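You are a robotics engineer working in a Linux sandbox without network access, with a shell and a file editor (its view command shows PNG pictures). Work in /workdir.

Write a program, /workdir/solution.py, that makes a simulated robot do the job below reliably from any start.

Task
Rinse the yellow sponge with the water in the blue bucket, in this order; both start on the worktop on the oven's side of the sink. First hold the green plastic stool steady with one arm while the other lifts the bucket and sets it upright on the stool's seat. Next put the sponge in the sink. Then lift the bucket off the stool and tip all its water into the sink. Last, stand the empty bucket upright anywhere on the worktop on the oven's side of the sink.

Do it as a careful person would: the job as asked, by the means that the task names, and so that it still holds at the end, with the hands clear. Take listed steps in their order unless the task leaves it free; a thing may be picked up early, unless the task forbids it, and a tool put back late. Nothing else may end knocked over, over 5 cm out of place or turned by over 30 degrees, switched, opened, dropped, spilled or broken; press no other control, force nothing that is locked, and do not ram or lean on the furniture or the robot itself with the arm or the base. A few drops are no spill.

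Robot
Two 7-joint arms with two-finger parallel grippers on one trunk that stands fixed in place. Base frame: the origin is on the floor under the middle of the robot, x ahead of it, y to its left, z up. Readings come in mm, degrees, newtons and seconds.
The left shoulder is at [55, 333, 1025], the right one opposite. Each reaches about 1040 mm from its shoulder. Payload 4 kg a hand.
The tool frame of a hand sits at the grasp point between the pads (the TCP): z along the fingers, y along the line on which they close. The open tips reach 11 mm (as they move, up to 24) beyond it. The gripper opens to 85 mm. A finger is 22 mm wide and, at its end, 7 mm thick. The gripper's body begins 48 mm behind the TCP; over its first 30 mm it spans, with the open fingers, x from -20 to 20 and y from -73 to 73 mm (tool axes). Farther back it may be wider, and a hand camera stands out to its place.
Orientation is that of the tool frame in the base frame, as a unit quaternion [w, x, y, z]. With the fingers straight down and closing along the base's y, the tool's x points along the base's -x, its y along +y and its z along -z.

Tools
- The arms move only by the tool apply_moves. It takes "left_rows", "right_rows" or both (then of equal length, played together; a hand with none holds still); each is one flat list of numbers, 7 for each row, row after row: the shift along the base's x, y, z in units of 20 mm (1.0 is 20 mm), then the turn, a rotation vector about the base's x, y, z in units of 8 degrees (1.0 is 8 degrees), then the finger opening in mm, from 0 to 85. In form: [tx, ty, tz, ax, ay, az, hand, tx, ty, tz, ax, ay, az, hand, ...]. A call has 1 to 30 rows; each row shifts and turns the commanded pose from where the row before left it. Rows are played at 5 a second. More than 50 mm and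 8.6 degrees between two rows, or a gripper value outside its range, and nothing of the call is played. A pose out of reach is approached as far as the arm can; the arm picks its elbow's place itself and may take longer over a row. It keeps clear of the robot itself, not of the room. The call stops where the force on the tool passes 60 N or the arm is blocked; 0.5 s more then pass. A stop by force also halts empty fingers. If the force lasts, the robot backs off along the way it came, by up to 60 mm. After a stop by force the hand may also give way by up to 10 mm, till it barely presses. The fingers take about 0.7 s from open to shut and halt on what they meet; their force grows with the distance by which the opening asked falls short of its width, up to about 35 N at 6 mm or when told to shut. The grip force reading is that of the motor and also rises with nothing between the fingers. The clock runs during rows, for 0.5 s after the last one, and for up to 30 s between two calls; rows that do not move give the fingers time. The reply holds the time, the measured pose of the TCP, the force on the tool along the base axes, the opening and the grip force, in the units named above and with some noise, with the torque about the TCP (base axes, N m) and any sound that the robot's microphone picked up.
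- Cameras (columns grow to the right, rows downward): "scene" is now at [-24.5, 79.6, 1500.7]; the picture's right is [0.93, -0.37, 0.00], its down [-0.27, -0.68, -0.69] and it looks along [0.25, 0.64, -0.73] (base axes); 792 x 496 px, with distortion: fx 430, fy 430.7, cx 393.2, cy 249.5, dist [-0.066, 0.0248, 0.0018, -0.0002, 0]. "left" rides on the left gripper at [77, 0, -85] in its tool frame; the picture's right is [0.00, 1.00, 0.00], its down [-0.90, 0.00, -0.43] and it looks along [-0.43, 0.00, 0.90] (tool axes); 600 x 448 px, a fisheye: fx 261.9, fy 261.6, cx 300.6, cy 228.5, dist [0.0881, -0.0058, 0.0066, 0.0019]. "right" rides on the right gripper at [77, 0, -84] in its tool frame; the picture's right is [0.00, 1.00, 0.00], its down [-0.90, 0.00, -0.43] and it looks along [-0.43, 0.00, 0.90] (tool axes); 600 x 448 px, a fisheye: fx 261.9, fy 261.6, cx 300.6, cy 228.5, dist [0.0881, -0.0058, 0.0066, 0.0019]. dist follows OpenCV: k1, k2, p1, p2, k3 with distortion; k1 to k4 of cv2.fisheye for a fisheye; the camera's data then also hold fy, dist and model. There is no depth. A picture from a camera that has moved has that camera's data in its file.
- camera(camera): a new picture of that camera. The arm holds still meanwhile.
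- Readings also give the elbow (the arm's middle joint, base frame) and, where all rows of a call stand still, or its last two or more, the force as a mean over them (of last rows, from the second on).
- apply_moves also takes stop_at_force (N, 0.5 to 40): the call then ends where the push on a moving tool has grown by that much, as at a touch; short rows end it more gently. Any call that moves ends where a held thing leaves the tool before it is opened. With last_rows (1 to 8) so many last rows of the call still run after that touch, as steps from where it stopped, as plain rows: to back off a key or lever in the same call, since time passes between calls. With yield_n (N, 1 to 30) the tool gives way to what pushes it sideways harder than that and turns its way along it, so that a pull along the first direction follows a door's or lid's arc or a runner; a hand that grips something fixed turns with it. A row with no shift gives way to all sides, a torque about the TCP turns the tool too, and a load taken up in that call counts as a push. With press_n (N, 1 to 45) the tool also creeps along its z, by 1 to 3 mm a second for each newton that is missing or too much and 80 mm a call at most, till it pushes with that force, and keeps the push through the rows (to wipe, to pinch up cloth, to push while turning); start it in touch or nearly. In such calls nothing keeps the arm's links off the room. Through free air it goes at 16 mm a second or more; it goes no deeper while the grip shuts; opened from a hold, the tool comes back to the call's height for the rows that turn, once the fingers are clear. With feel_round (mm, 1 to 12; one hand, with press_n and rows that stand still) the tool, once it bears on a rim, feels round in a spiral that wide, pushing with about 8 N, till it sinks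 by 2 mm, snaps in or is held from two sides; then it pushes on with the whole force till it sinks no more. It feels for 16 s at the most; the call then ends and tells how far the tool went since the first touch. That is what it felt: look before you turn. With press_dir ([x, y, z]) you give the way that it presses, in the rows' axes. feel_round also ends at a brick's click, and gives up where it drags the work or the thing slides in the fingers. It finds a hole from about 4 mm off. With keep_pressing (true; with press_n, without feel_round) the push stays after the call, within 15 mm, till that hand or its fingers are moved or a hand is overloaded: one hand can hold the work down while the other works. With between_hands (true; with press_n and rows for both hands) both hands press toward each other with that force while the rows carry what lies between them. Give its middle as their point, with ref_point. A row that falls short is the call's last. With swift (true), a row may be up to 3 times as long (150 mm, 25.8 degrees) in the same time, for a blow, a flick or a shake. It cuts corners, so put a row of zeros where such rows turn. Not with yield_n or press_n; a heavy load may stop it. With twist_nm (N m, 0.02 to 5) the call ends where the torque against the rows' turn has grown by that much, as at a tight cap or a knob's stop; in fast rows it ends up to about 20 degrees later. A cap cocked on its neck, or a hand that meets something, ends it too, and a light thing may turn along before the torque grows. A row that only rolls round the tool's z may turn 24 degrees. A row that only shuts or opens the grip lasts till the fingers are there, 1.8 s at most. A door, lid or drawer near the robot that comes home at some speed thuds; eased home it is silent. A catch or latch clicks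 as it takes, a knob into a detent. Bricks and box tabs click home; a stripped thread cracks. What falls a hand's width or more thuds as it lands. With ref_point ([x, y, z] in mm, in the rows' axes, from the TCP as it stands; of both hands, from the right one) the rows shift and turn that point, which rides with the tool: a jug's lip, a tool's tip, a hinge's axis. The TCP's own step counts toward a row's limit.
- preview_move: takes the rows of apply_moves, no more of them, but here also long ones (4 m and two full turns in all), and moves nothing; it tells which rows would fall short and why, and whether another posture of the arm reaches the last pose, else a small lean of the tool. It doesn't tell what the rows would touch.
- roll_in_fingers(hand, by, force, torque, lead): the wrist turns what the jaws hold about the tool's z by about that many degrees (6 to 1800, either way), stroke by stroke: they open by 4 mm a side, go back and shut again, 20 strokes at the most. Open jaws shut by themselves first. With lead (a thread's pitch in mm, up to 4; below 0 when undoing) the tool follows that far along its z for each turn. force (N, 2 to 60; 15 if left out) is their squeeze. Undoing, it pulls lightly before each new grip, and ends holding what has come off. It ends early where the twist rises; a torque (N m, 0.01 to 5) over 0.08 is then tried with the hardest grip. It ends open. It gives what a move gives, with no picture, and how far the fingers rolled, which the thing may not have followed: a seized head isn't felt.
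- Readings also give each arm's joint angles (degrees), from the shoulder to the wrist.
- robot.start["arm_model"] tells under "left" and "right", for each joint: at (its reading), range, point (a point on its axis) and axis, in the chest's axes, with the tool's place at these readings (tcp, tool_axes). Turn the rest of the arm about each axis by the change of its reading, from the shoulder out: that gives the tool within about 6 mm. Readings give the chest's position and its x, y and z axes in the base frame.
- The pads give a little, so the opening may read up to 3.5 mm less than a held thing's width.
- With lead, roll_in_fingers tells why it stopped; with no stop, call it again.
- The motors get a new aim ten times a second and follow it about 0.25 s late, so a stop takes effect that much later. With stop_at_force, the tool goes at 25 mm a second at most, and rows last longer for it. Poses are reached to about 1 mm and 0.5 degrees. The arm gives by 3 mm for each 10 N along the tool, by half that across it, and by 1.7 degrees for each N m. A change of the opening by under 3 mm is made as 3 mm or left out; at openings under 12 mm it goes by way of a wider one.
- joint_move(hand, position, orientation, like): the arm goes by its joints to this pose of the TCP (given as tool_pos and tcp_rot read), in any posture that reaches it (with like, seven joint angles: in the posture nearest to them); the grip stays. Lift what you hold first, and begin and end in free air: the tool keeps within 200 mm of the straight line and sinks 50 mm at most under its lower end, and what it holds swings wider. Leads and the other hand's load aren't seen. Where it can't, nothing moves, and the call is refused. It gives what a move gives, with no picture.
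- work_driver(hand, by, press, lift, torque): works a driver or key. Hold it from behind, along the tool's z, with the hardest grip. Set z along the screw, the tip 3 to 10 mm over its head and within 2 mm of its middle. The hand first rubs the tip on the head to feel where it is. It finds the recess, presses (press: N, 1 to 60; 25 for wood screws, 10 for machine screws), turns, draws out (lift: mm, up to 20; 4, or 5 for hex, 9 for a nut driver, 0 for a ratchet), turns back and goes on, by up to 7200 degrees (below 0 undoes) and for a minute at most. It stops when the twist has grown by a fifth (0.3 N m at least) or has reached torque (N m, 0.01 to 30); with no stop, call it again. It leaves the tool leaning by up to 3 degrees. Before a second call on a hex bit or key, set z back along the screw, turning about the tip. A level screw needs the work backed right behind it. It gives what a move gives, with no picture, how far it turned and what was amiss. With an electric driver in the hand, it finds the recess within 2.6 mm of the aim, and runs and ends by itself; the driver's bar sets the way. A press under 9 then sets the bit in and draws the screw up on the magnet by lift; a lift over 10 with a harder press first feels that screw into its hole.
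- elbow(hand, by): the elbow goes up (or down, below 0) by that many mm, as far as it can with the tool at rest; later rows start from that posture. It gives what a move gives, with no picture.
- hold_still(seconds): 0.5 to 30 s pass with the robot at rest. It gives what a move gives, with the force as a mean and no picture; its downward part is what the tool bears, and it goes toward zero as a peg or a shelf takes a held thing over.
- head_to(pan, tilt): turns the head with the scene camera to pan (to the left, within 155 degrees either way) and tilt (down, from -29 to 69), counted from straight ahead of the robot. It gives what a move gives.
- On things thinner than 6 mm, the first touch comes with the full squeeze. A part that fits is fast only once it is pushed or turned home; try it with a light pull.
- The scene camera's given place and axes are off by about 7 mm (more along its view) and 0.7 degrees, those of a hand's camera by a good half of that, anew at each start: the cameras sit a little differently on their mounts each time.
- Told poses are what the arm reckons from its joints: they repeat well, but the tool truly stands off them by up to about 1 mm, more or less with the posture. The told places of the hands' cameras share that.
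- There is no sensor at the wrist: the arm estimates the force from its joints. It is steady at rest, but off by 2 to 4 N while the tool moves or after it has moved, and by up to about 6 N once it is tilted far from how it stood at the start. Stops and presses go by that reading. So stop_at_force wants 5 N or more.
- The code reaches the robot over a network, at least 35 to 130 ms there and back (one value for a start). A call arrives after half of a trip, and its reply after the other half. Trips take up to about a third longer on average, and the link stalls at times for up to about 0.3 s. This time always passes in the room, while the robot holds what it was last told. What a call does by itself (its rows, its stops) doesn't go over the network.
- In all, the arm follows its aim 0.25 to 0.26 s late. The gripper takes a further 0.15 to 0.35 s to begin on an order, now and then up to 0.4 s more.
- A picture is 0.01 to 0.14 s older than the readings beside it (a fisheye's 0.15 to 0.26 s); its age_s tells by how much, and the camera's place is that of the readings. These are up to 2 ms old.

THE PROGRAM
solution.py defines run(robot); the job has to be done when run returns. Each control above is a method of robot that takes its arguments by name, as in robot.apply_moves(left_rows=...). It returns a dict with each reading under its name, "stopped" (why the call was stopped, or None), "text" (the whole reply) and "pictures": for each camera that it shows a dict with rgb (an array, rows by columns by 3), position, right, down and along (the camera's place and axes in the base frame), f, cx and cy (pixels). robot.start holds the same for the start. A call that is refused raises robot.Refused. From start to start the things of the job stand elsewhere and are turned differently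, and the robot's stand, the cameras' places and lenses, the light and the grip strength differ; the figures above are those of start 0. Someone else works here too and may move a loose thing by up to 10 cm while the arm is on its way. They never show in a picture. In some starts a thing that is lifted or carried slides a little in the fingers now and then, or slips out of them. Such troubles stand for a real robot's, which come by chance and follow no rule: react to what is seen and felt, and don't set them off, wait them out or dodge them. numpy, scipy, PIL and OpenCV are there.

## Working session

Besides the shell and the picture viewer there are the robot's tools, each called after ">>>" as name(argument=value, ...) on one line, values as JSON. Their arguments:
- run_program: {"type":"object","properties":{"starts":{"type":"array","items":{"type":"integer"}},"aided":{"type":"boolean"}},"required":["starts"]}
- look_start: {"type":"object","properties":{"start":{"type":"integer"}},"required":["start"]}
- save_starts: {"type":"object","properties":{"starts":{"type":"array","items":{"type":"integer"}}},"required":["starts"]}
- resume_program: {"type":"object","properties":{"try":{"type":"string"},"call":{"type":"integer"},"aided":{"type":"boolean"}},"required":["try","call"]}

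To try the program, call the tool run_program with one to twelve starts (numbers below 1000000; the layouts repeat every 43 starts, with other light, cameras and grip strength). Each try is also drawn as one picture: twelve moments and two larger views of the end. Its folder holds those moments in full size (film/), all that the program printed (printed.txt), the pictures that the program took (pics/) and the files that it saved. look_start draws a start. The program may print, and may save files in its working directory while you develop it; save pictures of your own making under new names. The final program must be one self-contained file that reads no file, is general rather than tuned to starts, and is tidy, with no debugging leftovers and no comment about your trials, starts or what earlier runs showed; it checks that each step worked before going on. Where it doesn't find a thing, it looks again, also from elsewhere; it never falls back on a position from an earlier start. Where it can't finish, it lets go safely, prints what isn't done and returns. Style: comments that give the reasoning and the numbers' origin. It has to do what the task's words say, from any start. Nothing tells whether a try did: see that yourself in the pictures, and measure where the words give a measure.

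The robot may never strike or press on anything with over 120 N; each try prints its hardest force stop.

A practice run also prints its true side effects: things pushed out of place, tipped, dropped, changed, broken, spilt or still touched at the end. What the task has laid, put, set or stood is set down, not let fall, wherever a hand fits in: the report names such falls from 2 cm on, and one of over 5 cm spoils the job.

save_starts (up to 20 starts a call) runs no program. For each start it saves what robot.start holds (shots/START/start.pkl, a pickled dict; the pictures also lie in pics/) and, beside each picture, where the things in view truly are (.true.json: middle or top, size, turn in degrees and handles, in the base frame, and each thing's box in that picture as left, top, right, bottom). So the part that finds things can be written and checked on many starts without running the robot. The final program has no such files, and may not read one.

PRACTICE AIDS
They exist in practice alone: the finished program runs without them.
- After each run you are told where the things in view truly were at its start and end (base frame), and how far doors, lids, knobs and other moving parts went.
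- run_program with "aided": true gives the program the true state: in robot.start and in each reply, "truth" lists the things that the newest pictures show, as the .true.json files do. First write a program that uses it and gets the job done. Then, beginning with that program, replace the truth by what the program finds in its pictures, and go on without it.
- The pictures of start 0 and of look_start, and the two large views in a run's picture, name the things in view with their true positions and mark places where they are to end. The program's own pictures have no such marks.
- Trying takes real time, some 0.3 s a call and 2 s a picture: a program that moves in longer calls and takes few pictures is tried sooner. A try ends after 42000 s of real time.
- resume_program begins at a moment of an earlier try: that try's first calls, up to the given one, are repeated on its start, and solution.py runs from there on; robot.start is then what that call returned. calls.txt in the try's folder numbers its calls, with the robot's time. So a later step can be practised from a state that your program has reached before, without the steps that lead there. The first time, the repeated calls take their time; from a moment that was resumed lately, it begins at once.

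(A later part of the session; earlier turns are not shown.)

>>> run_program(starts=[53,57,59,63,61,66,67,78,81,85,71,123], aided=true)

```text
start 53: the program ran to its end; ended at 410 s after 158 calls; force stops 0; side effects: none; picture: runs/025_start53/film.png
truly, at the start (base frame, mm): plastic stool middle [479.0, -85.0, 225.0], turned 148.0 degrees; bucket middle [494.0, 385.0, 1042.0], turned -136.0 degrees; green stool seat top [479.0, -85.0, 450.0], turned 148.0 degrees; sponge middle [812.0, 600.0, 926.0]; sink bowl inside top [895.0, 227.0, 740.0], turned -45.0 degrees; sink bowl middle [896.0, 228.0, 752.0], turned -45.0 degrees; left baking unit worktop top [447.0, 668.0, 910.0], turned -45.0 degrees; bucket handle middle [401.0, 480.0, 1148.0], turned to 93.0 degrees (shut 93.0, open -93.0); kitchen scale tare button middle [259.0, 553.0, 929.0], slid to -0.0 (shut 0.0, open 2.0); kitchen scale middle [281.0, 653.0, 919.0], turned -45.0 degrees
truly, at the end (base frame, mm): plastic stool middle [476.0, -90.0, 225.0], turned 150.0 degrees; bucket middle [564.0, 503.0, 1042.0], turned -150.0 degrees; green stool seat top [476.0, -90.0, 450.0], turned 150.0 degrees; sink bowl inside top [895.0, 227.0, 740.0], turned -45.0 degrees; sink bowl middle [896.0, 228.0, 752.0], turned -45.0 degrees; left baking unit worktop top [447.0, 668.0, 910.0], turned -45.0 degrees; bucket handle middle [499.0, 619.0, 1148.0], turned to 93.0 degrees (shut 93.0, open -93.0)
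truly, parts that move: bucket handle turns from 93 (shut) to -93 (open) degrees: 93 at the start, 81.7 to 93 on the way, 93 at the end; kitchen scale tare button slides from 0 (shut) to 2 (open) mm: -0 at the start, -0 to -0 on the way, -0 at the end; left baking unit sink cupboard door turns from 0 (shut) to 94 (open) degrees: 0 at the start, 0 to 0 on the way, 0 at the end; right baking unit sink cupboard door turns from 0 (shut) to 94 (open) degrees: 0 at the start, 0 to 0 on the way, 0 at the end; tap spout turns from 0 (shut) to 60 (open) degrees: 0 at the start, 0 to 0 on the way, 0 at the end; tap lever turns from 0 (shut) to 40 (open) degrees: -0 at the start, -0 to -0 on the way, -0 at the end; top baking unit drawer slides from 0 (shut) to 475 (open) mm: 0 at the start, 0 to 0 on the way, 0 at the end; second baking unit drawer slides from 0 (shut) to 475 (open) mm: 0 at the start, 0 to 0 on the way, 0 at the end
Done.

start 57: the program ran to its end; ended at 495 s after 378 calls; force stops 0; side effects: bucket tipped; bucket on the floor; spilled 898 ml or g; stool was pushed out of place; bucket was dropped, not set down; something was spilt; picture: runs/025_start57/film.png
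truly, at the start (base frame, mm): plastic stool middle [482.0, 108.0, 225.0], turned 128.0 degrees; bucket middle [342.0, 600.0, 1042.0], turned 94.0 degrees; green stool seat top [482.0, 108.0, 450.0], turned 128.0 degrees; sponge middle [323.0, 1027.0, 926.0]; sink bowl inside top [772.0, 793.0, 740.0], turned 0.0 degrees; sink bowl middle [772.0, 794.0, 752.0], turned 0.0 degrees; bucket handle middle [475.0, 608.0, 1148.0], turned to 93.0 degrees (shut 93.0, open -93.0); kitchen scale tare button middle [85.0, 574.0, 929.0], slid to -0.0 (shut 0.0, open 2.0); kitchen scale middle [30.0, 660.0, 919.0], turned 0.0 degrees
truly, at the end (base frame, mm): plastic stool middle [631.0, 48.0, 225.0], turned 141.0 degrees; bucket middle [212.0, -352.0, 125.0], turned -39.0 degrees; green stool seat top [631.0, 48.0, 450.0], turned 141.0 degrees; sponge middle [323.0, 1027.0, 926.0]; sink bowl inside top [772.0, 793.0, 740.0], turned 0.0 degrees; sink bowl middle [772.0, 794.0, 752.0], turned 0.0 degrees; left baking unit worktop top [144.0, 788.0, 910.0], turned 0.0 degrees; kitchen scale tare button middle [85.0, 574.0, 929.0], slid to -0.0 (shut 0.0, open 2.0); kitchen scale middle [30.0, 660.0, 919.0], turned 0.0 degrees; steel mixing bowl middle [50.0, 930.0, 965.0], turned 180.0 degrees
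truly, parts that move: bucket handle turns from 93 (shut) to -93 (open) degrees: 93 at the start, -93 to 93 on the way, -93 at the end; kitchen scale tare button slides from 0 (shut) to 2 (open) mm: -0 at the start, -0 to -0 on the way, -0 at the end; left baking unit sink cupboard door turns from 0 (shut) to 94 (open) degrees: 0 at the start, 0 to 0 on the way, 0 at the end; top baking unit drawer slides from 0 (shut) to 475 (open) mm: 0 at the start, 0 to 0 on the way, 0 at the end; tap spout turns from 0 (shut) to 60 (open) degrees: 0 at the start, 0 to 0 on the way, 0 at the end; tap lever turns from 0 (shut) to 40 (open) degrees: -0 at the start, -0 to -0 on the way, -0 at the end
Hitch: the left arm was stopped on its way.
Hitch: the bucket was not found.
Hitch: the bucket was not found.
Hitch: the bucket was not found.
Hitch: the bucket was not found.
Not done: set the bucket on the held stool; put the sponge in the sink; tip the water into the sink and stand the bucket on the worktop; leave the stool where it stood.

start 59: the program ran to its end; ended at 410 s after 150 calls; force stops 0; side effects: none; picture: runs/025_start59/film.png
truly, at the start (base frame, mm): plastic stool middle [418.0, -204.0, 225.0], turned -112.0 degrees; bucket middle [413.0, 404.0, 1042.0], turned -136.0 degrees; green stool seat top [418.0, -204.0, 450.0], turned -112.0 degrees; sponge middle [709.0, 513.0, 926.0]; sink bowl inside top [895.0, 227.0, 740.0], turned -45.0 degrees; sink bowl middle [896.0, 228.0, 752.0], turned -45.0 degrees; bucket handle middle [321.0, 500.0, 1148.0], turned to 93.0 degrees (shut 93.0, open -93.0); kitchen scale tare button middle [147.0, 564.0, 929.0], slid to -0.0 (shut 0.0, open 2.0)
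truly, at the end (base frame, mm): plastic stool middle [412.0, -205.0, 225.0], turned -109.0 degrees; bucket middle [579.0, 509.0, 1042.0], turned -179.0 degrees; green stool seat top [412.0, -205.0, 450.0], turned -109.0 degrees; sink bowl inside top [895.0, 227.0, 740.0], turned -45.0 degrees; sink bowl middle [896.0, 228.0, 752.0], turned -45.0 degrees; left baking unit worktop top [447.0, 668.0, 910.0], turned -45.0 degrees; bucket handle middle [576.0, 642.0, 1148.0], turned to 93.0 degrees (shut 93.0, open -93.0)
truly, parts that move: bucket handle turns from 93 (shut) to -93 (open) degrees: 93 at the start, 87.6 to 93 on the way, 93 at the end; kitchen scale tare button slides from 0 (shut) to 2 (open) mm: -0 at the start, -0 to -0 on the way, -0 at the end; left baking unit sink cupboard door turns from 0 (shut) to 94 (open) degrees: 0 at the start, 0 to 0 on the way, 0 at the end; tap spout turns from 0 (shut) to 60 (open) degrees: 0 at the start, 0 to 0 on the way, 0 at the end; top baking unit drawer slides from 0 (shut) to 475 (open) mm: 0 at the start, 0 to 0 on the way, 0 at the end; tap lever turns from 0 (shut) to 40 (open) degrees: -0 at the start, -0 to -0 on the way, -0 at the end
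Done.

start 63: the program ran to its end; ended at 390 s after 158 calls; force stops 0; side effects: none; picture: runs/025_start63/film.png
truly, at the start (base frame, mm): plastic stool middle [467.0, -308.0, 225.0], turned -65.0 degrees; bucket middle [583.0, 385.0, 1042.0], turned 102.0 degrees; green stool seat top [467.0, -308.0, 450.0], turned -65.0 degrees; sponge middle [675.0, 682.0, 926.0]; sink bowl inside top [965.0, 156.0, 740.0], turned -45.0 degrees; sink bowl middle [966.0, 157.0, 752.0], turned -45.0 degrees; left baking unit worktop top [517.0, 597.0, 910.0], turned -45.0 degrees; kitchen scale tare button middle [211.0, 487.0, 929.0], slid to -0.0 (shut 0.0, open 2.0)
truly, at the end (base frame, mm): plastic stool middle [455.0, -301.0, 225.0], turned -61.0 degrees; bucket middle [556.0, 337.0, 1042.0], turned 151.0 degrees; green stool seat top [455.0, -301.0, 450.0], turned -61.0 degrees; sink bowl inside top [965.0, 156.0, 740.0], turned -45.0 degrees; sink bowl middle [966.0, 157.0, 752.0], turned -45.0 degrees; left baking unit worktop top [517.0, 597.0, 910.0], turned -45.0 degrees; bucket handle middle [620.0, 454.0, 1148.0], turned to 93.0 degrees (shut 93.0, open -93.0)
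truly, parts that move: kitchen scale tare button slides from 0 (shut) to 2 (open) mm: -0 at the start, -0 to -0 on the way, -0 at the end; bucket handle turns from 93 (shut) to -93 (open) degrees: 93 at the start, 83.6 to 93 on the way, 93 at the end; left baking unit sink cupboard door turns from 0 (shut) to 94 (open) degrees: 0 at the start, 0 to 0 on the way, 0 at the end; tap spout turns from 0 (shut) to 60 (open) degrees: 0 at the start, 0 to 0 on the way, 0 at the end; top baking unit drawer slides from 0 (shut) to 475 (open) mm: 0 at the start, 0 to 0 on the way, 0 at the end; tap lever turns from 0 (shut) to 40 (open) degrees: -0 at the start, -0 to -0 on the way, -0 at the end; second baking unit drawer slides from 0 (shut) to 475 (open) mm: 0 at the start, 0 to 0 on the way, 0 at the end
Done.

start 61: the program ran to its end; ended at 382 s after 152 calls; force stops 0; side effects: none; picture: runs/025_start61/film.png
truly, at the start (base frame, mm): plastic stool middle [397.0, -169.0, 225.0], turned 69.0 degrees; bucket middle [476.0, 517.0, 1042.0], turned 109.0 degrees; green stool seat top [397.0, -169.0, 450.0], turned 69.0 degrees; sink bowl inside top [895.0, 227.0, 740.0], turned -45.0 degrees; sink bowl middle [896.0, 228.0, 752.0], turned -45.0 degrees; bucket handle middle [601.0, 561.0, 1148.0], turned to 93.0 degrees (shut 93.0, open -93.0); kitchen scale tare button middle [169.0, 643.0, 929.0], slid to -0.0 (shut 0.0, open 2.0); top baking unit drawer middle [375.0, 650.0, 787.0], slid to 0.0 (shut 0.0, open 475.0); kitchen scale middle [191.0, 742.0, 919.0], turned -45.0 degrees
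truly, at the end (base frame, mm): plastic stool middle [381.0, -175.0, 225.0], turned 73.0 degrees; bucket middle [544.0, 475.0, 1042.0], turned 159.0 degrees; green stool seat top [381.0, -175.0, 450.0], turned 73.0 degrees; sink bowl inside top [895.0, 227.0, 740.0], turned -45.0 degrees; sink bowl middle [896.0, 228.0, 752.0], turned -45.0 degrees; left baking unit worktop top [447.0, 668.0, 910.0], turned -45.0 degrees; bucket handle middle [592.0, 598.0, 1148.0], turned to 93.0 degrees (shut 93.0, open -93.0)
truly, parts that move: bucket handle turns from 93 (shut) to -93 (open) degrees: 93 at the start, 80.6 to 93 on the way, 93 at the end; kitchen scale tare button slides from 0 (shut) to 2 (open) mm: -0 at the start, -0 to -0 on the way, -0 at the end; top baking unit drawer slides from 0 (shut) to 475 (open) mm: 0 at the start, 0 to 0 on the way, 0 at the end; left baking unit sink cupboard door turns from 0 (shut) to 94 (open) degrees: 0 at the start, 0 to 0 on the way, 0 at the end; right baking unit sink cupboard door turns from 0 (shut) to 94 (open) degrees: 0 at the start, 0 to 0 on the way, 0 at the end; tap spout turns from 0 (shut) to 60 (open) degrees: 0 at the start, 0 to 0 on the way, 0 at the end; tap lever turns from 0 (shut) to 40 (open) degrees: -0 at the start, -0 to -0 on the way, -0 at the end; second baking unit drawer slides from 0 (shut) to 475 (open) mm: 0 at the start, 0 to 0 on the way, 0 at the end
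Done.

start 66: the program ran to its end; ended at 328 s after 132 calls; force stops 0; side effects: none; picture: runs/025_start66/film.png
truly, at the start (base frame, mm): plastic stool middle [392.0, -181.0, 225.0], turned 151.0 degrees; bucket middle [494.0, 420.0, 1042.0], turned 47.0 degrees; green stool seat top [392.0, -181.0, 450.0], turned 151.0 degrees; sponge middle [571.0, 775.0, 926.0]; sink bowl inside top [895.0, 227.0, 740.0], turned -45.0 degrees; sink bowl middle [896.0, 228.0, 752.0], turned -45.0 degrees; left baking unit worktop top [447.0, 668.0, 910.0], turned -45.0 degrees; bucket handle middle [590.0, 329.0, 1148.0], turned to 93.0 degrees (shut 93.0, open -93.0); kitchen scale tare button middle [168.0, 585.0, 929.0], slid to -0.0 (shut 0.0, open 2.0); kitchen scale middle [190.0, 685.0, 919.0], turned -45.0 degrees
truly, at the end (base frame, mm): plastic stool middle [387.0, -181.0, 225.0], turned 154.0 degrees; bucket middle [622.0, 568.0, 1042.0], turned -178.0 degrees; green stool seat top [387.0, -181.0, 450.0], turned 154.0 degrees; sink bowl inside top [895.0, 227.0, 740.0], turned -45.0 degrees; sink bowl middle [896.0, 228.0, 752.0], turned -45.0 degrees; left baking unit worktop top [447.0, 668.0, 910.0], turned -45.0 degrees; bucket handle middle [617.0, 700.0, 1148.0], turned to 93.0 degrees (shut 93.0, open -93.0)
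truly, parts that move: bucket handle turns from 93 (shut) to -93 (open) degrees: 93 at the start, 92.1 to 93 on the way, 93 at the end; kitchen scale tare button slides from 0 (shut) to 2 (open) mm: -0 at the start, -0 to -0 on the way, -0 at the end; left baking unit sink cupboard door turns from 0 (shut) to 94 (open) degrees: 0 at the start, 0 to 0 on the way, 0 at the end; tap spout turns from 0 (shut) to 60 (open) degrees: 0 at the start, 0 to 0 on the way, 0 at the end; top baking unit drawer slides from 0 (shut) to 475 (open) mm: 0 at the start, 0 to 0 on the way, 0 at the end; second baking unit drawer slides from 0 (shut) to 475 (open) mm: 0 at the start, 0 to 0 on the way, 0 at the end; tap lever turns from 0 (shut) to 40 (open) degrees: -0 at the start, -0 to -0 on the way, -0 at the end
Done.

start 67: the program ran to its end; ended at 338 s after 149 calls; force stops 0; side effects: none; picture: runs/025_start67/film.png
truly, at the start (base frame, mm): plastic stool middle [441.0, -120.0, 225.0], turned -94.0 degrees; bucket middle [581.0, 513.0, 1042.0], turned -50.0 degrees; green stool seat top [441.0, -120.0, 450.0], turned -94.0 degrees; sink bowl inside top [965.0, 156.0, 740.0], turned -45.0 degrees; sink bowl middle [966.0, 157.0, 752.0], turned -45.0 degrees; bucket handle middle [480.0, 426.0, 1148.0], turned to 93.0 degrees (shut 93.0, open -93.0); kitchen scale tare button middle [308.0, 583.0, 929.0], slid to -0.0 (shut 0.0, open 2.0)
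truly, at the end (base frame, mm): plastic stool middle [446.0, -127.0, 225.0], turned -97.0 degrees; bucket middle [592.0, 414.0, 1042.0], turned -17.0 degrees; green stool seat top [446.0, -127.0, 450.0], turned -97.0 degrees; sink bowl inside top [965.0, 156.0, 740.0], turned -45.0 degrees; sink bowl middle [966.0, 157.0, 752.0], turned -45.0 degrees; left baking unit worktop top [517.0, 597.0, 910.0], turned -45.0 degrees; bucket handle middle [553.0, 287.0, 1148.0], turned to 93.0 degrees (shut 93.0, open -93.0)
truly, parts that move: bucket handle turns from 93 (shut) to -93 (open) degrees: 93 at the start, 78.9 to 93 on the way, 93 at the end; kitchen scale tare button slides from 0 (shut) to 2 (open) mm: -0 at the start, -0 to -0 on the way, -0 at the end; left baking unit sink cupboard door turns from 0 (shut) to 94 (open) degrees: 0 at the start, 0 to 0 on the way, 0 at the end; tap spout turns from 0 (shut) to 60 (open) degrees: 0 at the start, 0 to 0 on the way, 0 at the end; top baking unit drawer slides from 0 (shut) to 475 (open) mm: 0 at the start, 0 to 0 on the way, 0 at the end; right baking unit sink cupboard door turns from 0 (shut) to 94 (open) degrees: 0 at the start, 0 to 0 on the way, 0 at the end; second baking unit drawer slides from 0 (shut) to 475 (open) mm: 0 at the start, 0 to 0 on the way, 0 at the end; tap lever turns from 0 (shut) to 40 (open) degrees: -0 at the start, -0 to -0 on the way, -0 at the end
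Done.

start 78: the program ran to its end; ended at 380 s after 153 calls; force stops 0; side effects: none; picture: runs/025_start78/film.png
truly, at the start (base frame, mm): plastic stool middle [465.0, -143.0, 225.0], turned 83.0 degrees; bucket middle [619.0, 486.0, 1042.0], turned 128.0 degrees; green stool seat top [465.0, -143.0, 450.0], turned 83.0 degrees; sink bowl inside top [965.0, 227.0, 740.0], turned -45.0 degrees; sink bowl middle [966.0, 228.0, 752.0], turned -45.0 degrees; left baking unit worktop top [517.0, 668.0, 910.0], turned -45.0 degrees; kitchen scale tare button middle [328.0, 554.0, 929.0], slid to -0.0 (shut 0.0, open 2.0); kitchen scale middle [350.0, 654.0, 919.0], turned -45.0 degrees
truly, at the end (base frame, mm): plastic stool middle [464.0, -146.0, 225.0], turned 81.0 degrees; bucket middle [595.0, 461.0, 1042.0], turned -148.0 degrees; green stool seat top [464.0, -146.0, 450.0], turned 81.0 degrees; sink bowl inside top [965.0, 227.0, 740.0], turned -45.0 degrees; sink bowl middle [966.0, 228.0, 752.0], turned -45.0 degrees; left baking unit worktop top [517.0, 668.0, 910.0], turned -45.0 degrees; bucket handle middle [525.0, 573.0, 1148.0], turned to 93.0 degrees (shut 93.0, open -93.0)
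truly, parts that move: kitchen scale tare button slides from 0 (shut) to 2 (open) mm: -0 at the start, -0 to -0 on the way, -0 at the end; bucket handle turns from 93 (shut) to -93 (open) degrees: 93 at the start, 79.2 to 93 on the way, 93 at the end; left baking unit sink cupboard door turns from 0 (shut) to 94 (open) degrees: 0 at the start, 0 to 0 on the way, 0 at the end; right baking unit sink cupboard door turns from 0 (shut) to 94 (open) degrees: 0 at the start, 0 to 0 on the way, 0 at the end; top baking unit drawer slides from 0 (shut) to 475 (open) mm: 0 at the start, 0 to 0 on the way, 0 at the end; tap spout turns from 0 (shut) to 60 (open) degrees: 0 at the start, 0 to 0 on the way, 0 at the end; tap lever turns from 0 (shut) to 40 (open) degrees: -0 at the start, -0 to -0 on the way, -0 at the end
Done.

start 81: the program ran to its end; ended at 360 s after 148 calls; force stops 0; side effects: none; picture: runs/025_start81/film.png
truly, at the start (base frame, mm): plastic stool middle [468.0, -195.0, 225.0], turned 6.0 degrees; bucket middle [558.0, 483.0, 1042.0], turned 129.0 degrees; green stool seat top [468.0, -195.0, 450.0], turned 6.0 degrees; sponge middle [566.0, 769.0, 926.0]; sink bowl inside top [895.0, 227.0, 740.0], turned -45.0 degrees; sink bowl middle [896.0, 228.0, 752.0], turned -45.0 degrees; left baking unit worktop top [447.0, 668.0, 910.0], turned -45.0 degrees; kitchen scale tare button middle [156.0, 573.0, 929.0], slid to -0.0 (shut 0.0, open 2.0); kitchen scale middle [177.0, 672.0, 919.0], turned -45.0 degrees; steel mixing bowl middle [383.0, 849.0, 965.0], turned 135.0 degrees; top baking unit drawer middle [375.0, 650.0, 787.0], slid to 0.0 (shut 0.0, open 475.0)
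truly, at the end (base frame, mm): plastic stool middle [466.0, -196.0, 225.0], turned 5.0 degrees; bucket middle [607.0, 546.0, 1042.0], turned 174.0 degrees; green stool seat top [466.0, -196.0, 450.0], turned 5.0 degrees; sink bowl inside top [895.0, 227.0, 740.0], turned -45.0 degrees; sink bowl middle [896.0, 228.0, 752.0], turned -45.0 degrees; left baking unit worktop top [447.0, 668.0, 910.0], turned -45.0 degrees; bucket handle middle [621.0, 677.0, 1148.0], turned to 93.0 degrees (shut 93.0, open -93.0)
truly, parts that move: kitchen scale tare button slides from 0 (shut) to 2 (open) mm: -0 at the start, -0 to -0 on the way, -0 at the end; top baking unit drawer slides from 0 (shut) to 475 (open) mm: 0 at the start, 0 to 0 on the way, 0 at the end; bucket handle turns from 93 (shut) to -93 (open) degrees: 93 at the start, 84.9 to 93 on the way, 93 at the end; right baking unit sink cupboard door turns from 0 (shut) to 94 (open) degrees: 0 at the start, 0 to 0 on the way, 0 at the end; left baking unit sink cupboard door turns from 0 (shut) to 94 (open) degrees: 0 at the start, 0 to 0 on the way, 0 at the end; tap spout turns from 0 (shut) to 60 (open) degrees: 0 at the start, 0 to 0 on the way, 0 at the end; tap lever turns from 0 (shut) to 40 (open) degrees: -0 at the start, -0 to -0 on the way, -0 at the end; second baking unit drawer slides from 0 (shut) to 475 (open) mm: 0 at the start, 0 to 0 on the way, 0 at the end
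Done.

start 85: the program ran to its end; ended at 403 s after 157 calls; force stops 0; side effects: none; picture: runs/025_start85/film.png
truly, at the start (base frame, mm): plastic stool middle [494.0, -62.0, 225.0], turned -42.0 degrees; bucket middle [492.0, 387.0, 1042.0], turned 15.0 degrees; green stool seat top [494.0, -62.0, 450.0], turned -42.0 degrees; sponge middle [801.0, 691.0, 926.0]; sink bowl inside top [965.0, 156.0, 740.0], turned -45.0 degrees; sink bowl middle [966.0, 157.0, 752.0], turned -45.0 degrees; left baking unit worktop top [517.0, 597.0, 910.0], turned -45.0 degrees; bucket handle middle [527.0, 259.0, 1148.0], turned to 93.0 degrees (shut 93.0, open -93.0); kitchen scale tare button middle [292.0, 568.0, 929.0], slid to -0.0 (shut 0.0, open 2.0); kitchen scale middle [314.0, 668.0, 919.0], turned -45.0 degrees
truly, at the end (base frame, mm): plastic stool middle [473.0, -61.0, 225.0], turned -37.0 degrees; bucket middle [610.0, 411.0, 1042.0], turned 113.0 degrees; sink bowl inside top [965.0, 156.0, 740.0], turned -45.0 degrees; sink bowl middle [966.0, 157.0, 752.0], turned -45.0 degrees; left baking unit worktop top [517.0, 597.0, 910.0], turned -45.0 degrees; bucket handle middle [732.0, 463.0, 1148.0], turned to 93.0 degrees (shut 93.0, open -93.0)
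truly, parts that move: bucket handle turns from 93 (shut) to -93 (open) degrees: 93 at the start, 76.3 to 93 on the way, 93 at the end; kitchen scale tare button slides from 0 (shut) to 2 (open) mm: -0 at the start, -0 to -0 on the way, -0 at the end; left baking unit sink cupboard door turns from 0 (shut) to 94 (open) degrees: 0 at the start, 0 to 0 on the way, 0 at the end; tap spout turns from 0 (shut) to 60 (open) degrees: 0 at the start, 0 to 0 on the way, 0 at the end; top baking unit drawer slides from 0 (shut) to 475 (open) mm: 0 at the start, 0 to 0 on the way, 0 at the end; right baking unit sink cupboard door turns from 0 (shut) to 94 (open) degrees: 0 at the start, 0 to 0 on the way, 0 at the end; tap lever turns from 0 (shut) to 40 (open) degrees: -0 at the start, -0 to -0 on the way, -0 at the end; second baking unit drawer slides from 0 (shut) to 475 (open) mm: 0 at the start, 0 to 0 on the way, 0 at the end
Done.

start 71: the program ran to its end; ended at 468 s after 180 calls; force stops 0; side effects: none; picture: runs/025_start71/film.png
truly, at the start (base frame, mm): plastic stool middle [316.0, -356.0, 225.0], turned -130.0 degrees; bucket middle [739.0, 205.0, 1042.0], turned 176.0 degrees; green stool seat top [316.0, -356.0, 450.0], turned -130.0 degrees; sponge middle [1007.0, -43.0, 926.0]; sink bowl middle [895.0, -372.0, 752.0], turned -90.0 degrees
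truly, at the end (base frame, mm): plastic stool middle [312.0, -355.0, 225.0], turned -129.0 degrees; bucket middle [725.0, 31.0, 1042.0], turned 168.0 degrees; sink bowl middle [895.0, -372.0, 752.0], turned -90.0 degrees; left baking unit worktop top [888.0, 257.0, 910.0], turned -90.0 degrees; bucket handle middle [753.0, 161.0, 1148.0], turned to 93.0 degrees (shut 93.0, open -93.0); tap spout middle [1050.0, -372.0, 1182.0], turned to 0.0 degrees (shut 0.0, open 60.0)
truly, parts that move: bucket handle turns from 93 (shut) to -93 (open) degrees: 93 at the start, 83.2 to 93 on the way, 93 at the end; kitchen scale tare button slides from 0 (shut) to 2 (open) mm: -0 at the start, -0 to -0 on the way, -0 at the end; left baking unit sink cupboard door turns from 0 (shut) to 94 (open) degrees: 0 at the start, 0 to 0 on the way, 0 at the end; right baking unit sink cupboard door turns from 0 (shut) to 94 (open) degrees: 0 at the start, 0 to 0 on the way, 0 at the end; tap spout turns from 0 (shut) to 60 (open) degrees: 0 at the start, 0 to 0 on the way, 0 at the end; tap lever turns from 0 (shut) to 40 (open) degrees: -0 at the start, -0 to -0 on the way, -0 at the end; top baking unit drawer slides from 0 (shut) to 475 (open) mm: 0 at the start, 0 to 0 on the way, 0 at the end
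Done.

start 123: the program ran to its end; ended at 453 s after 174 calls; force stops 0; side effects: none; picture: runs/025_start123/film.png
truly, at the start (base frame, mm): plastic stool middle [35.0, 604.0, 225.0], turned -162.0 degrees; bucket middle [449.0, 583.0, 1042.0], turned 32.0 degrees; green stool seat top [35.0, 604.0, 450.0], turned -162.0 degrees; sponge middle [725.0, 751.0, 926.0]; sink bowl inside top [543.0, 178.0, 740.0], turned -90.0 degrees; sink bowl middle [545.0, 178.0, 752.0], turned -90.0 degrees; bucket handle middle [519.0, 470.0, 1148.0], turned to 93.0 degrees (shut 93.0, open -93.0); tap spout middle [700.0, 178.0, 1182.0], turned to 0.0 degrees (shut 0.0, open 60.0); tap lever middle [778.0, 118.0, 982.0], turned to -0.0 degrees (shut 0.0, open 40.0)
truly, at the end (base frame, mm): plastic stool middle [34.0, 609.0, 225.0], turned -163.0 degrees; bucket middle [412.0, 625.0, 1042.0], turned -5.0 degrees; green stool seat top [34.0, 609.0, 450.0], turned -163.0 degrees; sink bowl inside top [543.0, 178.0, 740.0], turned -90.0 degrees; sink bowl middle [545.0, 178.0, 752.0], turned -90.0 degrees; bucket handle middle [400.0, 493.0, 1148.0], turned to 93.0 degrees (shut 93.0, open -93.0)
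truly, parts that move: bucket handle turns from 93 (shut) to -93 (open) degrees: 93 at the start, 80.8 to 93 on the way, 93 at the end; tap spout turns from 0 (shut) to 60 (open) degrees: 0 at the start, 0 to 0 on the way, 0 at the end; tap lever turns from 0 (shut) to 40 (open) degrees: -0 at the start, -0 to -0 on the way, -0 at the end; kitchen scale tare button slides from 0 (shut) to 2 (open) mm: -0 at the start, -0 to -0 on the way, -0 at the end; top baking unit drawer slides from 0 (shut) to 475 (open) mm: 0 at the start, 0 to 0 on the way, 0 at the end; second baking unit drawer slides from 0 (shut) to 475 (open) mm: 0 at the start, 0 to 0 on the way, 0 at the end; left baking unit sink cupboard door turns from 0 (shut) to 94 (open) degrees: 0 at the start, 0 to 0 on the way, 0 at the end; third baking unit drawer slides from 0 (shut) to 475 (open) mm: 0 at the start, 0 to 0 on the way, 0 at the end
Done.
```

```bash
cd /workdir
cut -c1-250 runs/025_start57/log.txt | head -50; cat /tmp/t2_all.txt
```

```text
   #0 sight bucket hand True [341, 600] y0 910.0 [h265 seen 619 stray 0.00 firm 116] [h265 seen 202 stray 0.00 firm 16]
   #0 sight stool hand True [475, 103] y36 0.0 [h450 seen 743 stray 0.00 firm 98] [h450 seen 827 stray 0.00 firm 162] [h450 seen 978 stray 0.00 firm 178]
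   kitchen [768, 810] 0.8 None
   bucket [341, 600] y0 stool [475, 103] y36
   #3 sight bucket hand True [341, 598] y0 err [-1, -2] -4 910.0 [h265 seen 796 stray 0.00 firm 231]
   kitchen [772, 794] -0.5 ('err', [0, 1])
   heading 5 lead 7.0
  13.6 #3 measured bucket [341, 598] y5 err [-1, -2] 0 | b [342, 600, 1042] y4 t0 st [482, 108] 128 sp [323, 1027, 926]
   #7 sight stool hand True [478, 107] y37 err [-4, -1] 0 0.0 [h450 seen 1038 stray 0.00 firm 116]
  22.4 #7 measured stool [478, 107] y37 err [-4, -1] 0 | b [342, 600, 1042] y4 t0 st [482, 108] 128 sp [323, 1027, 926]
   PLAN hold 3s ('right', 'leg', 29, 'ease 27', 'left sc 34 rooms [40, 40] scores [39, 39] grip 3')
   #14 recheck stool [478, 107] y37 err [-4, -1] 0 [h450 seen 1249 stray 0.00 firm 153]
  47.0 #15  reach 2 14 free off [-1, 1, -1] F [-0.2, -2.1, 0.5] w 85.2 q [22, 120, -6, 82, -170, 65, 13] | b [342, 600, 1042] y4 t0 st [482, 108] 128 sp [323, 1027, 926]
  48.8 #16  grip 0 F [0.8, -1.0, 0.2] w 52.0 q [23, 120, -6, 83, -172, 65, 14] | b [342, 600, 1042] y4 t0 st [480, 110] 128 sp [323, 1027, 926]
  48.8 #16 == hold_stool | b [342, 600, 1042] y4 t0 st [480, 110] 128 sp [323, 1027, 926]
   #22 recheck bucket [342, 599] y5 err [0, -1] 0 [h265 seen 645 stray 0.00 firm 149]
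  63.0 #23  reach 0  free off [0, 0, 1] F [0.2, 0.3, 0.0] w 60.5 q [27, 16, 129, 82, -29, 96, 28] | b [342, 600, 1042] y4 t0 st [480, 110] 128 sp [323, 1027, 926]
  66.9 #24  reach 1 14 free off [0, 0, 0] F [-1.6, -0.5, 2.4] w 60.5 q [29, 21, 129, 99, -32, 83, 34] | b [342, 600, 1042] y4 t0 st [480, 110] 128 sp [323, 1027, 926]
  69.1 #25  grip 0 F [-0.2, -0.8, 2.5] w 14.5 q [29, 21, 129, 99, -32, 83, 35] | b [342, 600, 1042] y4 t0 st [480, 110] 128 sp [323, 1027, 926]
  70.8 #26  reach 2  free off [1, 0, -2] F [-1.4, -1.3, -4.8] w 9.2 q [30, 32, 125, 86, -29, 92, 23] | b [379, 586, 1063] y5 t13 st [479, 110] 128 sp [323, 1027, 926]
  72.6 #27  reach 3  free off [0, 1, 1] F [-0.4, -0.8, -1.8] w 10.0 q [26, 43, 118, 69, -25, 102, 16] | b [416, 570, 1076] y2 t28 st [479, 110] 128 sp [323, 1027, 926]
  73.9 #28  reach 4  free off [-1, 1, -2] F [-3.0, 2.3, -11.2] w 7.5 q [23, 40, 117, 58, -24, 109, 16] | b [387, 574, 1114] y-7 t38 st [479, 110] 128 sp [323, 1027, 926]
  75.1 #29  weight 12.4 F [-2.0, -0.2, -12.4] w 7.5 q [23, 40, 117, 58, -23, 109, 16] | b [387, 574, 1114] y-7 t38 st [479, 110] 128 sp [323, 1027, 926]
  75.1 #29 == lift_bucket | b [387, 574, 1114] y-7 t38 st [479, 110] 128 sp [323, 1027, 926]
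   carry route 4 stops, rooms min [173, 41, 35] ends [186, 54, 38] [185, 62, 75] 0s
      #30 joint_move STOPPED stopped (left hand): the held thing left the tool; the commanded pose is now the measured one ['heard: thud', 'stopped (left hand): the held thing left the tool; the commanded pose is now the measured one']
      #31 joint_move STOPPED None ['heard: thud, thud']
Hitch: the left arm was stopped on its way.
  81.3 #32  weight -2.0 F [-1.4, 1.1, 2.0] w 0.0 q [34, 18, 69, 58, 7, 102, 1] | b [248, -13, 493] y-145 t124 st [480, 111] 129 sp [323, 1027, 926]
      #35 apply_moves STOPPED stopped in row 8 (right hand): the arm was blocked (hand on something outside); the commanded pose is now the measured one []
  88.0 #35  reach 0  TOUCH off [55, -43, -13] F [9.7, -4.7, -2.5] w 84.8 q [15, 112, 0, 101, -168, 74, 10] | b [245, -38, 505] y-146 t130 st [527, 60] 138 sp [323, 1027, 926]
  88.0 #35 == let_go | b [245, -38, 505] y-146 t130 st [527, 60] 138 sp [323, 1027, 926]
   #38 sight bucket hand False [288, 46] y0 err [43, 83] 145 910.0 [h265 seen 170 stray 0.00 firm 29]
   #41 sight bucket head False None 910.0 
   #44 sight bucket head False None 910.0 
   #47 sight bucket head True [238, 4] y126 err [-7, 41] -87 450.0 [h265 seen 210 stray 0.00 firm 22]
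   #51 sight bucket hand False None 450.0 
   #54 sight bucket head False None 450.0 [h265 seen 181 stray 0.00 firm 13]
   #57 sight bucket head False None 450.0 [h265 seen 156 stray 0.00 firm 29]
   #60 sight bucket head False None 450.0 
   #63 sight bucket hand False None 450.0 [h265 seen 127 stray 0.00 firm 27]
   #66 sight bucket head False None 450.0 [h265 seen 178 stray 0.00 firm 14]
   #69 sight bucket head False None 450.0 [h265 seen 196 stray 0.00 firm 38]
   #72 sight bucket head False None 450.0 
      #73 joint_move STOPPED None ['heard: thud, thud']
   #76 sight bucket hand False None 450.0 [h265 seen 85 stray 0.00 firm 7]
   #79 sight bucket head False None 450.0 
   #82 sight bucket head False None 450.0 
   #85 sight bucket head False None 450.0 
   #89 sight bucket hand True [252, 0] y126 err [40, 352] -104 450.0 [h265 seen 219 stray 0.00 firm 47]
0 A right leg sc 66 ease 36 room 36 grip 2 rooms 39 40 sc 38 38 4s
   pour left 24 grip 4 [40, 40, 40] [39, 33, 38] 27s [-147.  -63.] | 
1 B right press sc 26 ease 3 room 40 grip 3 rooms 40 10 sc 39 3 14s
   pour left 6 grip 3 [10, 38, 40] [9, 34, 40] 27s [-97. -82.] | DRAG left 29 28 [-160.  -90.] left sponge 37 [40, 40] miss 8 1s
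2 C left press sc 36 ease 29 room 40 grip 5 rooms 40 40 sc 39 29 16s
   pour right 28 grip 3 [40, 38, 40] [40, 33, 38] 12s [-103.  -87.] | right sponge 31 [40, 40] miss 26 0s
3 A right leg sc 64 ease 33 room 36 grip 2 rooms 40 40 sc 33 38 2s
   pour left 17 grip 2 [40, 33, 40] [39, 24, 36] 25s [-143.  -80.] | left sponge 24 [25, 40] miss 16 1s
4 C left leg sc 45 ease -8 room 32 grip 5 rooms 40 9 sc 29 -8 34s
   shift [ 13. -89.] right 35 34 left press sc 27 ease 6 room 40 grip 5 rooms 40 15 sc 37 6 132s
   pour right 11 grip 5 [17, 38, 40] [16, 30, 37] 38s [-103.  -99.] | DRAG right 40 29 [-148.  -69.] right sponge 17 [40, 40] miss 30 4s
5 B NO HOLD 13s
   shift [-139.  -13.] left 34 34 right press sc 33 ease 21 room 40 grip 4 rooms 40 40 sc 31 21 58s
   pour left 27 grip 3 [40, 38, 40] [39, 33, 40] 11s [-118.  -59.] | left sponge 26 [33, 40] miss 14 1s
6 A right leg sc 67 ease 36 room 36 grip 3 rooms 40 40 sc 38 39 3s
   pour left 20 grip 4 [40, 40, 40] [29, 32, 38] 23s [-151.  -77.] | DRAG left 40 47 [ 59. -69.] left sponge 35 [40, 40] miss 22 2s
7 A right leg sc 66 ease 33 room 34 grip 2 rooms 40 40 sc 39 39 2s
   pour left 22 grip 4 [40, 39, 40] [32, 30, 39] 21s [-143.  -80.] | DRAG left 31 32 [  15. -111.] left sponge 31 [39, 40] miss 20 1s
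8 B NO HOLD 6s
   shift [-59. -68.] left 28 28 right press sc 15 ease 10 room 19 grip 5 rooms 40 20 sc 39 10 42s
   pour left 13 grip 5 [21, 38, 40] [20, 36, 40] 29s [-76. -73.] | DRAG left 39 31 [-141. -124.] left sponge 36 [40, 40] miss 5 1s
9 D right leg sc 66 ease 33 room 33 grip 2 rooms 40 40 sc 39 39 2s
   pour left 22 grip 4 [40, 37, 40] [37, 29, 39] 28s [-152.  -75.] | left sponge 32 [40, 40] miss 40 0s
10 D right leg sc 55 ease 14 room 37 grip 4 rooms 40 33 sc 37 14 8s
   pour left 17 grip 4 [40, 36, 40] [35, 26, 39] 20s [-149.  -75.] | 
11 A right leg sc 67 ease 34 room 35 grip 3 rooms 40 40 sc 39 39 2s
   pour left 15 grip 4 [40, 28, 40] [38, 20, 40] 15s [-143.  -78.] | left sponge 13 [13, 40] miss 42 1s
12 A right leg sc 67 ease 35 room 35 grip 3 rooms 40 40 sc 39 38 3s
   pour left 21 grip 2 [40, 34, 40] [39, 26, 39] 26s [-148.  -78.] | left sponge 33 [40, 40] miss 23 0s
13 B NO HOLD 5s
   shift [-59. -68.] left 34 35 right press sc 37 ease 25 room 28 grip 4 rooms 40 40 sc 38 28 43s
   pour left 22 grip 3 [40, 38, 40] [28, 34, 38] 28s [-91. -85.] | left sponge 3 [16, 40] miss 6 DRAG left 40 31 [-213.  -28.] left sponge 36 [40, 40] miss 2 2s
14 A right leg sc 67 ease 27 room 28 grip 3 rooms 40 40 sc 39 39 3s
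   pour left 24 grip 4 [40, 40, 40] [38, 32, 39] 19s [-155.  -71.] | 
15 B right press sc 18 ease 3 room 7 grip 4 rooms 40 39 sc 38 34 12s
   pour left 24 grip 4 [40, 38, 40] [39, 32, 38] 28s [ 36. -88.] | left sponge 18 [40, 40] miss 27 1s
16 D right leg sc 64 ease 34 room 35 grip 2 rooms 40 40 sc 38 36 12s
   pour left 18 grip 6 [40, 40, 40] [39, 34, 38] 22s [-157.  -68.] | left sponge 32 [40, 40] miss 38 0s
17 A right leg sc 67 ease 31 room 31 grip 3 rooms 40 40 sc 39 39 3s
   pour left 24 grip 4 [39, 40, 40] [37, 32, 39] 25s [-70. -80.] | 
18 D right leg sc 63 ease 35 room 36 grip 4 rooms 40 38 sc 37 35 6s
   pour left 17 grip 6 [40, 40, 40] [38, 33, 39] 18s [-137.  -74.] | left sponge 22 [27, 40] miss 55 2s
19 A right leg sc 66 ease 36 room 36 grip 2 rooms 40 40 sc 38 38 2s
   pour left 24 grip 4 [40, 40, 40] [39, 33, 39] 24s [-155.  -62.] | left sponge -8 [13, 40] miss 62 DRAG left 40 44 [ 20. -99.] left sponge 35 [40, 40] miss 26 2s
20 D right leg sc 65 ease 33 room 33 grip 4 rooms 40 40 sc 39 38 5s
   pour left 16 grip 6 [40, 40, 40] [38, 32, 38] 18s [-154.  -76.] | DRAG left 40 47 [-61. -86.] left sponge 21 [39, 33] miss 26 3s
21 B right press sc 22 ease 4 room 28 grip 5 rooms 40 21 sc 4 6 22s
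   pour left 13 grip 2 [23, 30, 40] [21, 21, 39] 29s [ 66. -91.] | DRAG left 40 36 [-144. -171.] left sponge 36 [40, 40] miss 10 1s
22 A right leg sc 66 ease 35 room 35 grip 2 rooms 40 40 sc 39 38 2s
   pour left 22 grip 4 [40, 40, 40] [39, 32, 38] 25s [-156.  -70.] | 
23 D right leg sc 62 ease 30 room 36 grip 5 rooms 40 40 sc 38 30 6s
   pour left 17 grip 4 [40, 35, 40] [36, 26, 39] 21s [-151.  -76.] | left sponge 31 [35, 40] miss 42 0s
24 D right leg sc 65 ease 32 room 32 grip 5 rooms 40 40 sc 39 38 3s
   pour left 0 grip 4 [40, 28, 40] [2, 20, 40] 20s [-142.  -79.] | left sponge 27 [40, 40] miss 40 2s
25 A right leg sc 66 ease 35 room 36 grip 3 rooms 40 40 sc 39 38 4s
   pour left 20 grip 4 [40, 40, 40] [30, 33, 38] 25s [-156.  -68.] | 
26 A right leg sc 67 ease 36 room 37 grip 3 rooms 40 40 sc 39 39 3s
   pour left 24 grip 4 [40, 40, 40] [38, 33, 38] 14s [-95. -78.] | left sponge 15 [14, 40] miss 7 1s
27 B right press sc 4 ease -10 room 16 grip 3 rooms 40 8 sc -10 -10 15s
   shift [-135.   37.] left 31 31 right press sc 36 ease 28 room 39 grip 4 rooms 40 38 sc 38 28 62s
   pour left 22 grip 2 [39, 40, 40] [38, 32, 38] 29s [-117. -108.] | left sponge 34 [40, 40] miss 22 0s
28 C NO HOLD 3s
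   relay [-419. -185.] 31 left leg sc 48 ease 5 room 25 grip 6 rooms 40 8 sc 39 5 53s
   pour right -5 grip 6 [8, 39, 40] [6, 30, 31] 21s [ 75. -92.] | right sponge 7 [20, 40] miss 53 1s
29 E left leg sc 57 ease 30 room 32 grip 11 rooms 40 40 sc 37 38 3s
   pour right 27 grip 5 [40, 38, 40] [38, 34, 40] 13s [-50. -89.] | right sponge 32 [40, 40] miss 8 1s
30 C left leg sc 18 ease -25 room 11 grip 4 rooms 40 3 sc 38 -25 15s
   shift [-113.  -82.] right 34 31 left press sc 35 ease 27 room 39 grip 4 rooms 40 39 sc 38 27 116s
   pour right 26 grip 4 [40, 40, 40] [39, 34, 40] 27s [ 34. -90.] | right sponge -2 [20, 40] miss 4 DRAG right 33 13 [-100. -141.] right sponge 28 [40, 40] miss 23 3s
31 B right press sc 21 ease 7 room 11 grip 2 rooms 40 39 sc 39 30 14s
   pour left 22 grip 4 [40, 40, 40] [38, 34, 40] 28s [ 42. -89.] | left sponge 32 [40, 40] miss 19 1s
32 A right leg sc 61 ease 25 room 31 grip 3 rooms 40 39 sc 39 25 6s
   pour left 22 grip 5 [40, 38, 40] [38, 30, 39] 28s [-124.  -89.] | 
33 A right leg sc 67 ease 36 room 37 grip 3 rooms 40 40 sc 39 39 2s
   pour left 18 grip 4 [40, 34, 40] [39, 27, 39] 20s [-125.  -88.] | 
34 A right leg sc 67 ease 34 room 34 grip 2 rooms 40 40 sc 39 38 2s
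   pour left 24 grip 4 [40, 40, 40] [39, 33, 38] 25s [-154.  -65.] | 
35 D right leg sc 65 ease 33 room 33 grip 4 rooms 40 40 sc 39 38 2s
   pour left 11 grip 4 [40, 24, 40] [39, 15, 39] 19s [-136.  -79.] | 
36 A right leg sc 64 ease 34 room 35 grip 9 rooms 40 39 sc 37 35 7s
   pour left 23 grip 4 [40, 40, 40] [32, 32, 39] 28s [-135.  -75.] | 
37 B right press sc 22 ease -5 room 34 grip 3 rooms 40 6 sc 39 -5 15s
   shift [-86.  25.] left 33 34 right press sc 39 ease 32 room 36 grip 3 rooms 40 40 sc 39 33 55s
   pour left 26 grip 5 [40, 40, 40] [38, 36, 40] 14s [-77. -84.] | left sponge -6 [20, 39] miss 48 DRAG left 40 42 [-168.  -59.] left sponge 37 [40, 40] miss 4 1s
38 D right leg sc 61 ease 28 room 35 grip 5 rooms 40 40 sc 28 39 5s
   pour left 19 grip 4 [40, 34, 40] [33, 26, 39] 23s [-146.  -78.] | left sponge 20 [40, 40] miss 86 2s
39 A right leg sc 64 ease 34 room 34 grip 4 rooms 39 40 sc 38 37 3s
   pour left 24 grip 4 [40, 40, 40] [39, 32, 39] 23s [-153.  -73.] | 
40 A right leg sc 66 ease 34 room 36 grip 2 rooms 40 40 sc 38 38 2s
   pour left 22 grip 4 [40, 40, 40] [39, 33, 38] 26s [-127.  -74.] | 
41 C left leg sc 37 ease -10 room 18 grip 3 rooms 40 4 sc 38 -10 27s
   shift [ -32. -187.] right 30 29 left press sc 34 ease 26 room 40 grip 8 rooms 40 40 sc 38 26 159s
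   pour right 23 grip 3 [37, 38, 40] [34, 31, 36] 8s [-112. -107.] | right sponge 16 [40, 40] miss 78 1s
42 D right leg sc 64 ease 32 room 33 grip 5 rooms 40 37 sc 39 35 5s
   pour left 12 grip 4 [39, 30, 40] [21, 20, 40] 20s [-144.  -81.] | DRAG left 18 16 [-184.  -93.] left sponge 26 [28, 40] miss 41 3s
```

View /workdir/runs/025_start57/film.png

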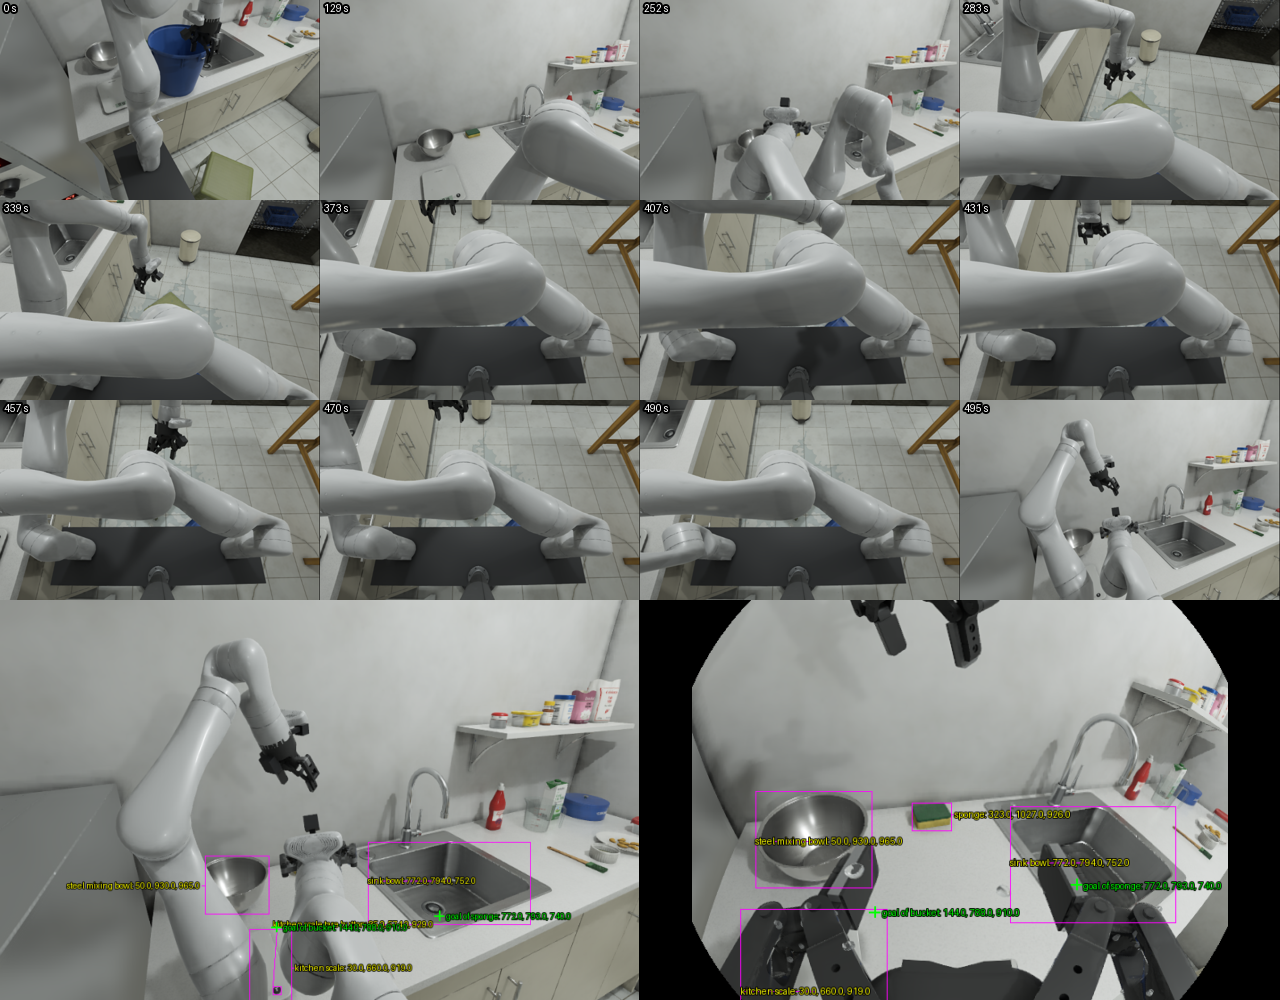

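```bash
cd /workdir && export OMP_NUM_THREADS=1 && cat t38.py; sed -n 20,36p runs/025_start57/calls.txt | cut -c1-400; grep -h "Hitch\|STOPPED\|STRAYED\|NOT AT" runs/025*/log.txt | cut -c1-200 | head -40
```

```text
import re,glob,sys
L=[(l,f) for l in (0,18,33,45,-18,54) for f in (1,-1)]
rows=[]
for f in sorted(glob.glob(sys.argv[1] if len(sys.argv)>1 else 'runs/0[2-9]*/log.txt')):
    g=None
    for l in open(f):
        m=re.search(r'PLAN (hold|pour).*grip (\d+)',l)
        if m: g=(m[1],int(m[2]))
        w=re.search(r' w ([\d.]+)',l); t=re.search(r' t(\d+)',l)
        if ' grip 0 ' in l: w0=w[1]
        if ' reach 4 ' in l: w1=w[1]; t1=t and t[1]
        if ' reach 3 7' in l: e3=re.search(r'off \[.*?(-?\d+)\]',l)[1]; t3=t and t[1]; w3=w[1]
        if ' reach 1 14' in l: e1=re.search(r'off \[.*?(-?\d+)\]',l)[1]
        if '== set_bucket_down' in l and g: rows.append((L[g[1]],g[0],f[5:-8],'w',w0,w1,w3,'t',t1,t3,'extra',e3,e1))
for r in sorted(rows): print(*r)
20 61.0 s joint_move
21 62.1 s hold_still
22 62.1 s camera
23 63.0 s apply_moves
24 66.9 s apply_moves
25 69.1 s apply_moves
26 70.8 s apply_moves
27 72.6 s apply_moves
28 73.9 s apply_moves
29 75.1 s hold_still
30 78.8 s joint_move
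31 80.1 s joint_move
32 81.3 s hold_still
33 83.6 s apply_moves
34 85.8 s apply_moves
35 88.0 s apply_moves
36 90.9 s joint_move
 413.6 #157  STRAYED want [83, 72, 105, 89, 10, 74, -165] F [-2.2, -4.3, -7.6] w 6.7 q [84, 65, 96, 88, 19, 77, -174] | b [443, 403, 1077] y-78 t93 st [34, 609] -163 sp [465, 256, 756]
      #30 joint_move STOPPED stopped (left hand): the held thing left the tool; the commanded pose is now the measured one ['heard: thud', 'stopped (left hand): the held thing left the tool; the comma
      #31 joint_move STOPPED None ['heard: thud, thud']
Hitch: the left arm was stopped on its way.
      #35 apply_moves STOPPED stopped in row 8 (right hand): the arm was blocked (hand on something outside); the commanded pose is now the measured one []
      #73 joint_move STOPPED None ['heard: thud, thud']
Hitch: the bucket was not found.
Hitch: the bucket was not found.
Hitch: the bucket was not found.
Hitch: the bucket was not found.
 300.8 #99  STRAYED want [23, 47, -56, 87, 63, 32, -72] F [1.0, -1.5, -14.0] w 8.7 q [69, 36, 24, 89, 127, -28, -163] | b [453, -226, 799] y62 t36 st [412, -205] -109 sp [779, 279, 756]
 300.8 #99  NOT AT off [-217, -193, -299] 31.5 deg T [-0.94, 0.01, 0.02] stopped None | clock: 300.8 F [1.0, -1.5, -14.0] w 8.7 q [69, 36, 24, 89, 127, -28, -163] | b [453, -226, 799] y62 t36 st [412,
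 307.0 #101  STRAYED want [61, 40, 0, 93, 48, 13, -97] F [-2.6, 1.5, -14.2] w 9.5 q [90, 47, 48, 94, 109, -22, -175] | b [443, -221, 726] y81 t39 st [412, -205] -109 sp [779, 279, 756]
 307.0 #101  NOT AT off [-209, -185, -366] 9.9 deg T [-0.01, -0.18, 0.04] stopped None | clock: 307.0 F [-2.6, 1.5, -14.2] w 9.5 q [90, 47, 48, 94, 109, -22, -175] | b [443, -221, 726] y81 t39 st [412
 310.5 #102  STRAYED want [73, 38, 13, 98, 26, 8, -81] F [0.1, 0.3, -13.9] w 9.5 q [59, 38, -8, 96, 66, 16, -114] | b [403, -218, 723] y80 t40 st [412, -205] -109 sp [779, 279, 756]
 310.5 #102  NOT AT off [-245, -182, -368] 10.9 deg T [-1.18, -0.48, 0.03] stopped None | clock: 310.5 F [0.1, 0.3, -13.9] w 9.5 q [59, 38, -8, 96, 66, 16, -114] | b [403, -218, 723] y80 t40 st [412, 
      #144 apply_moves STOPPED None ["left hand out of reach, approached as far as the arm can: row 1 (row 1: the arm can't take that pose from this posture; short by 0.0 mm and 3.0 degrees)"]
```

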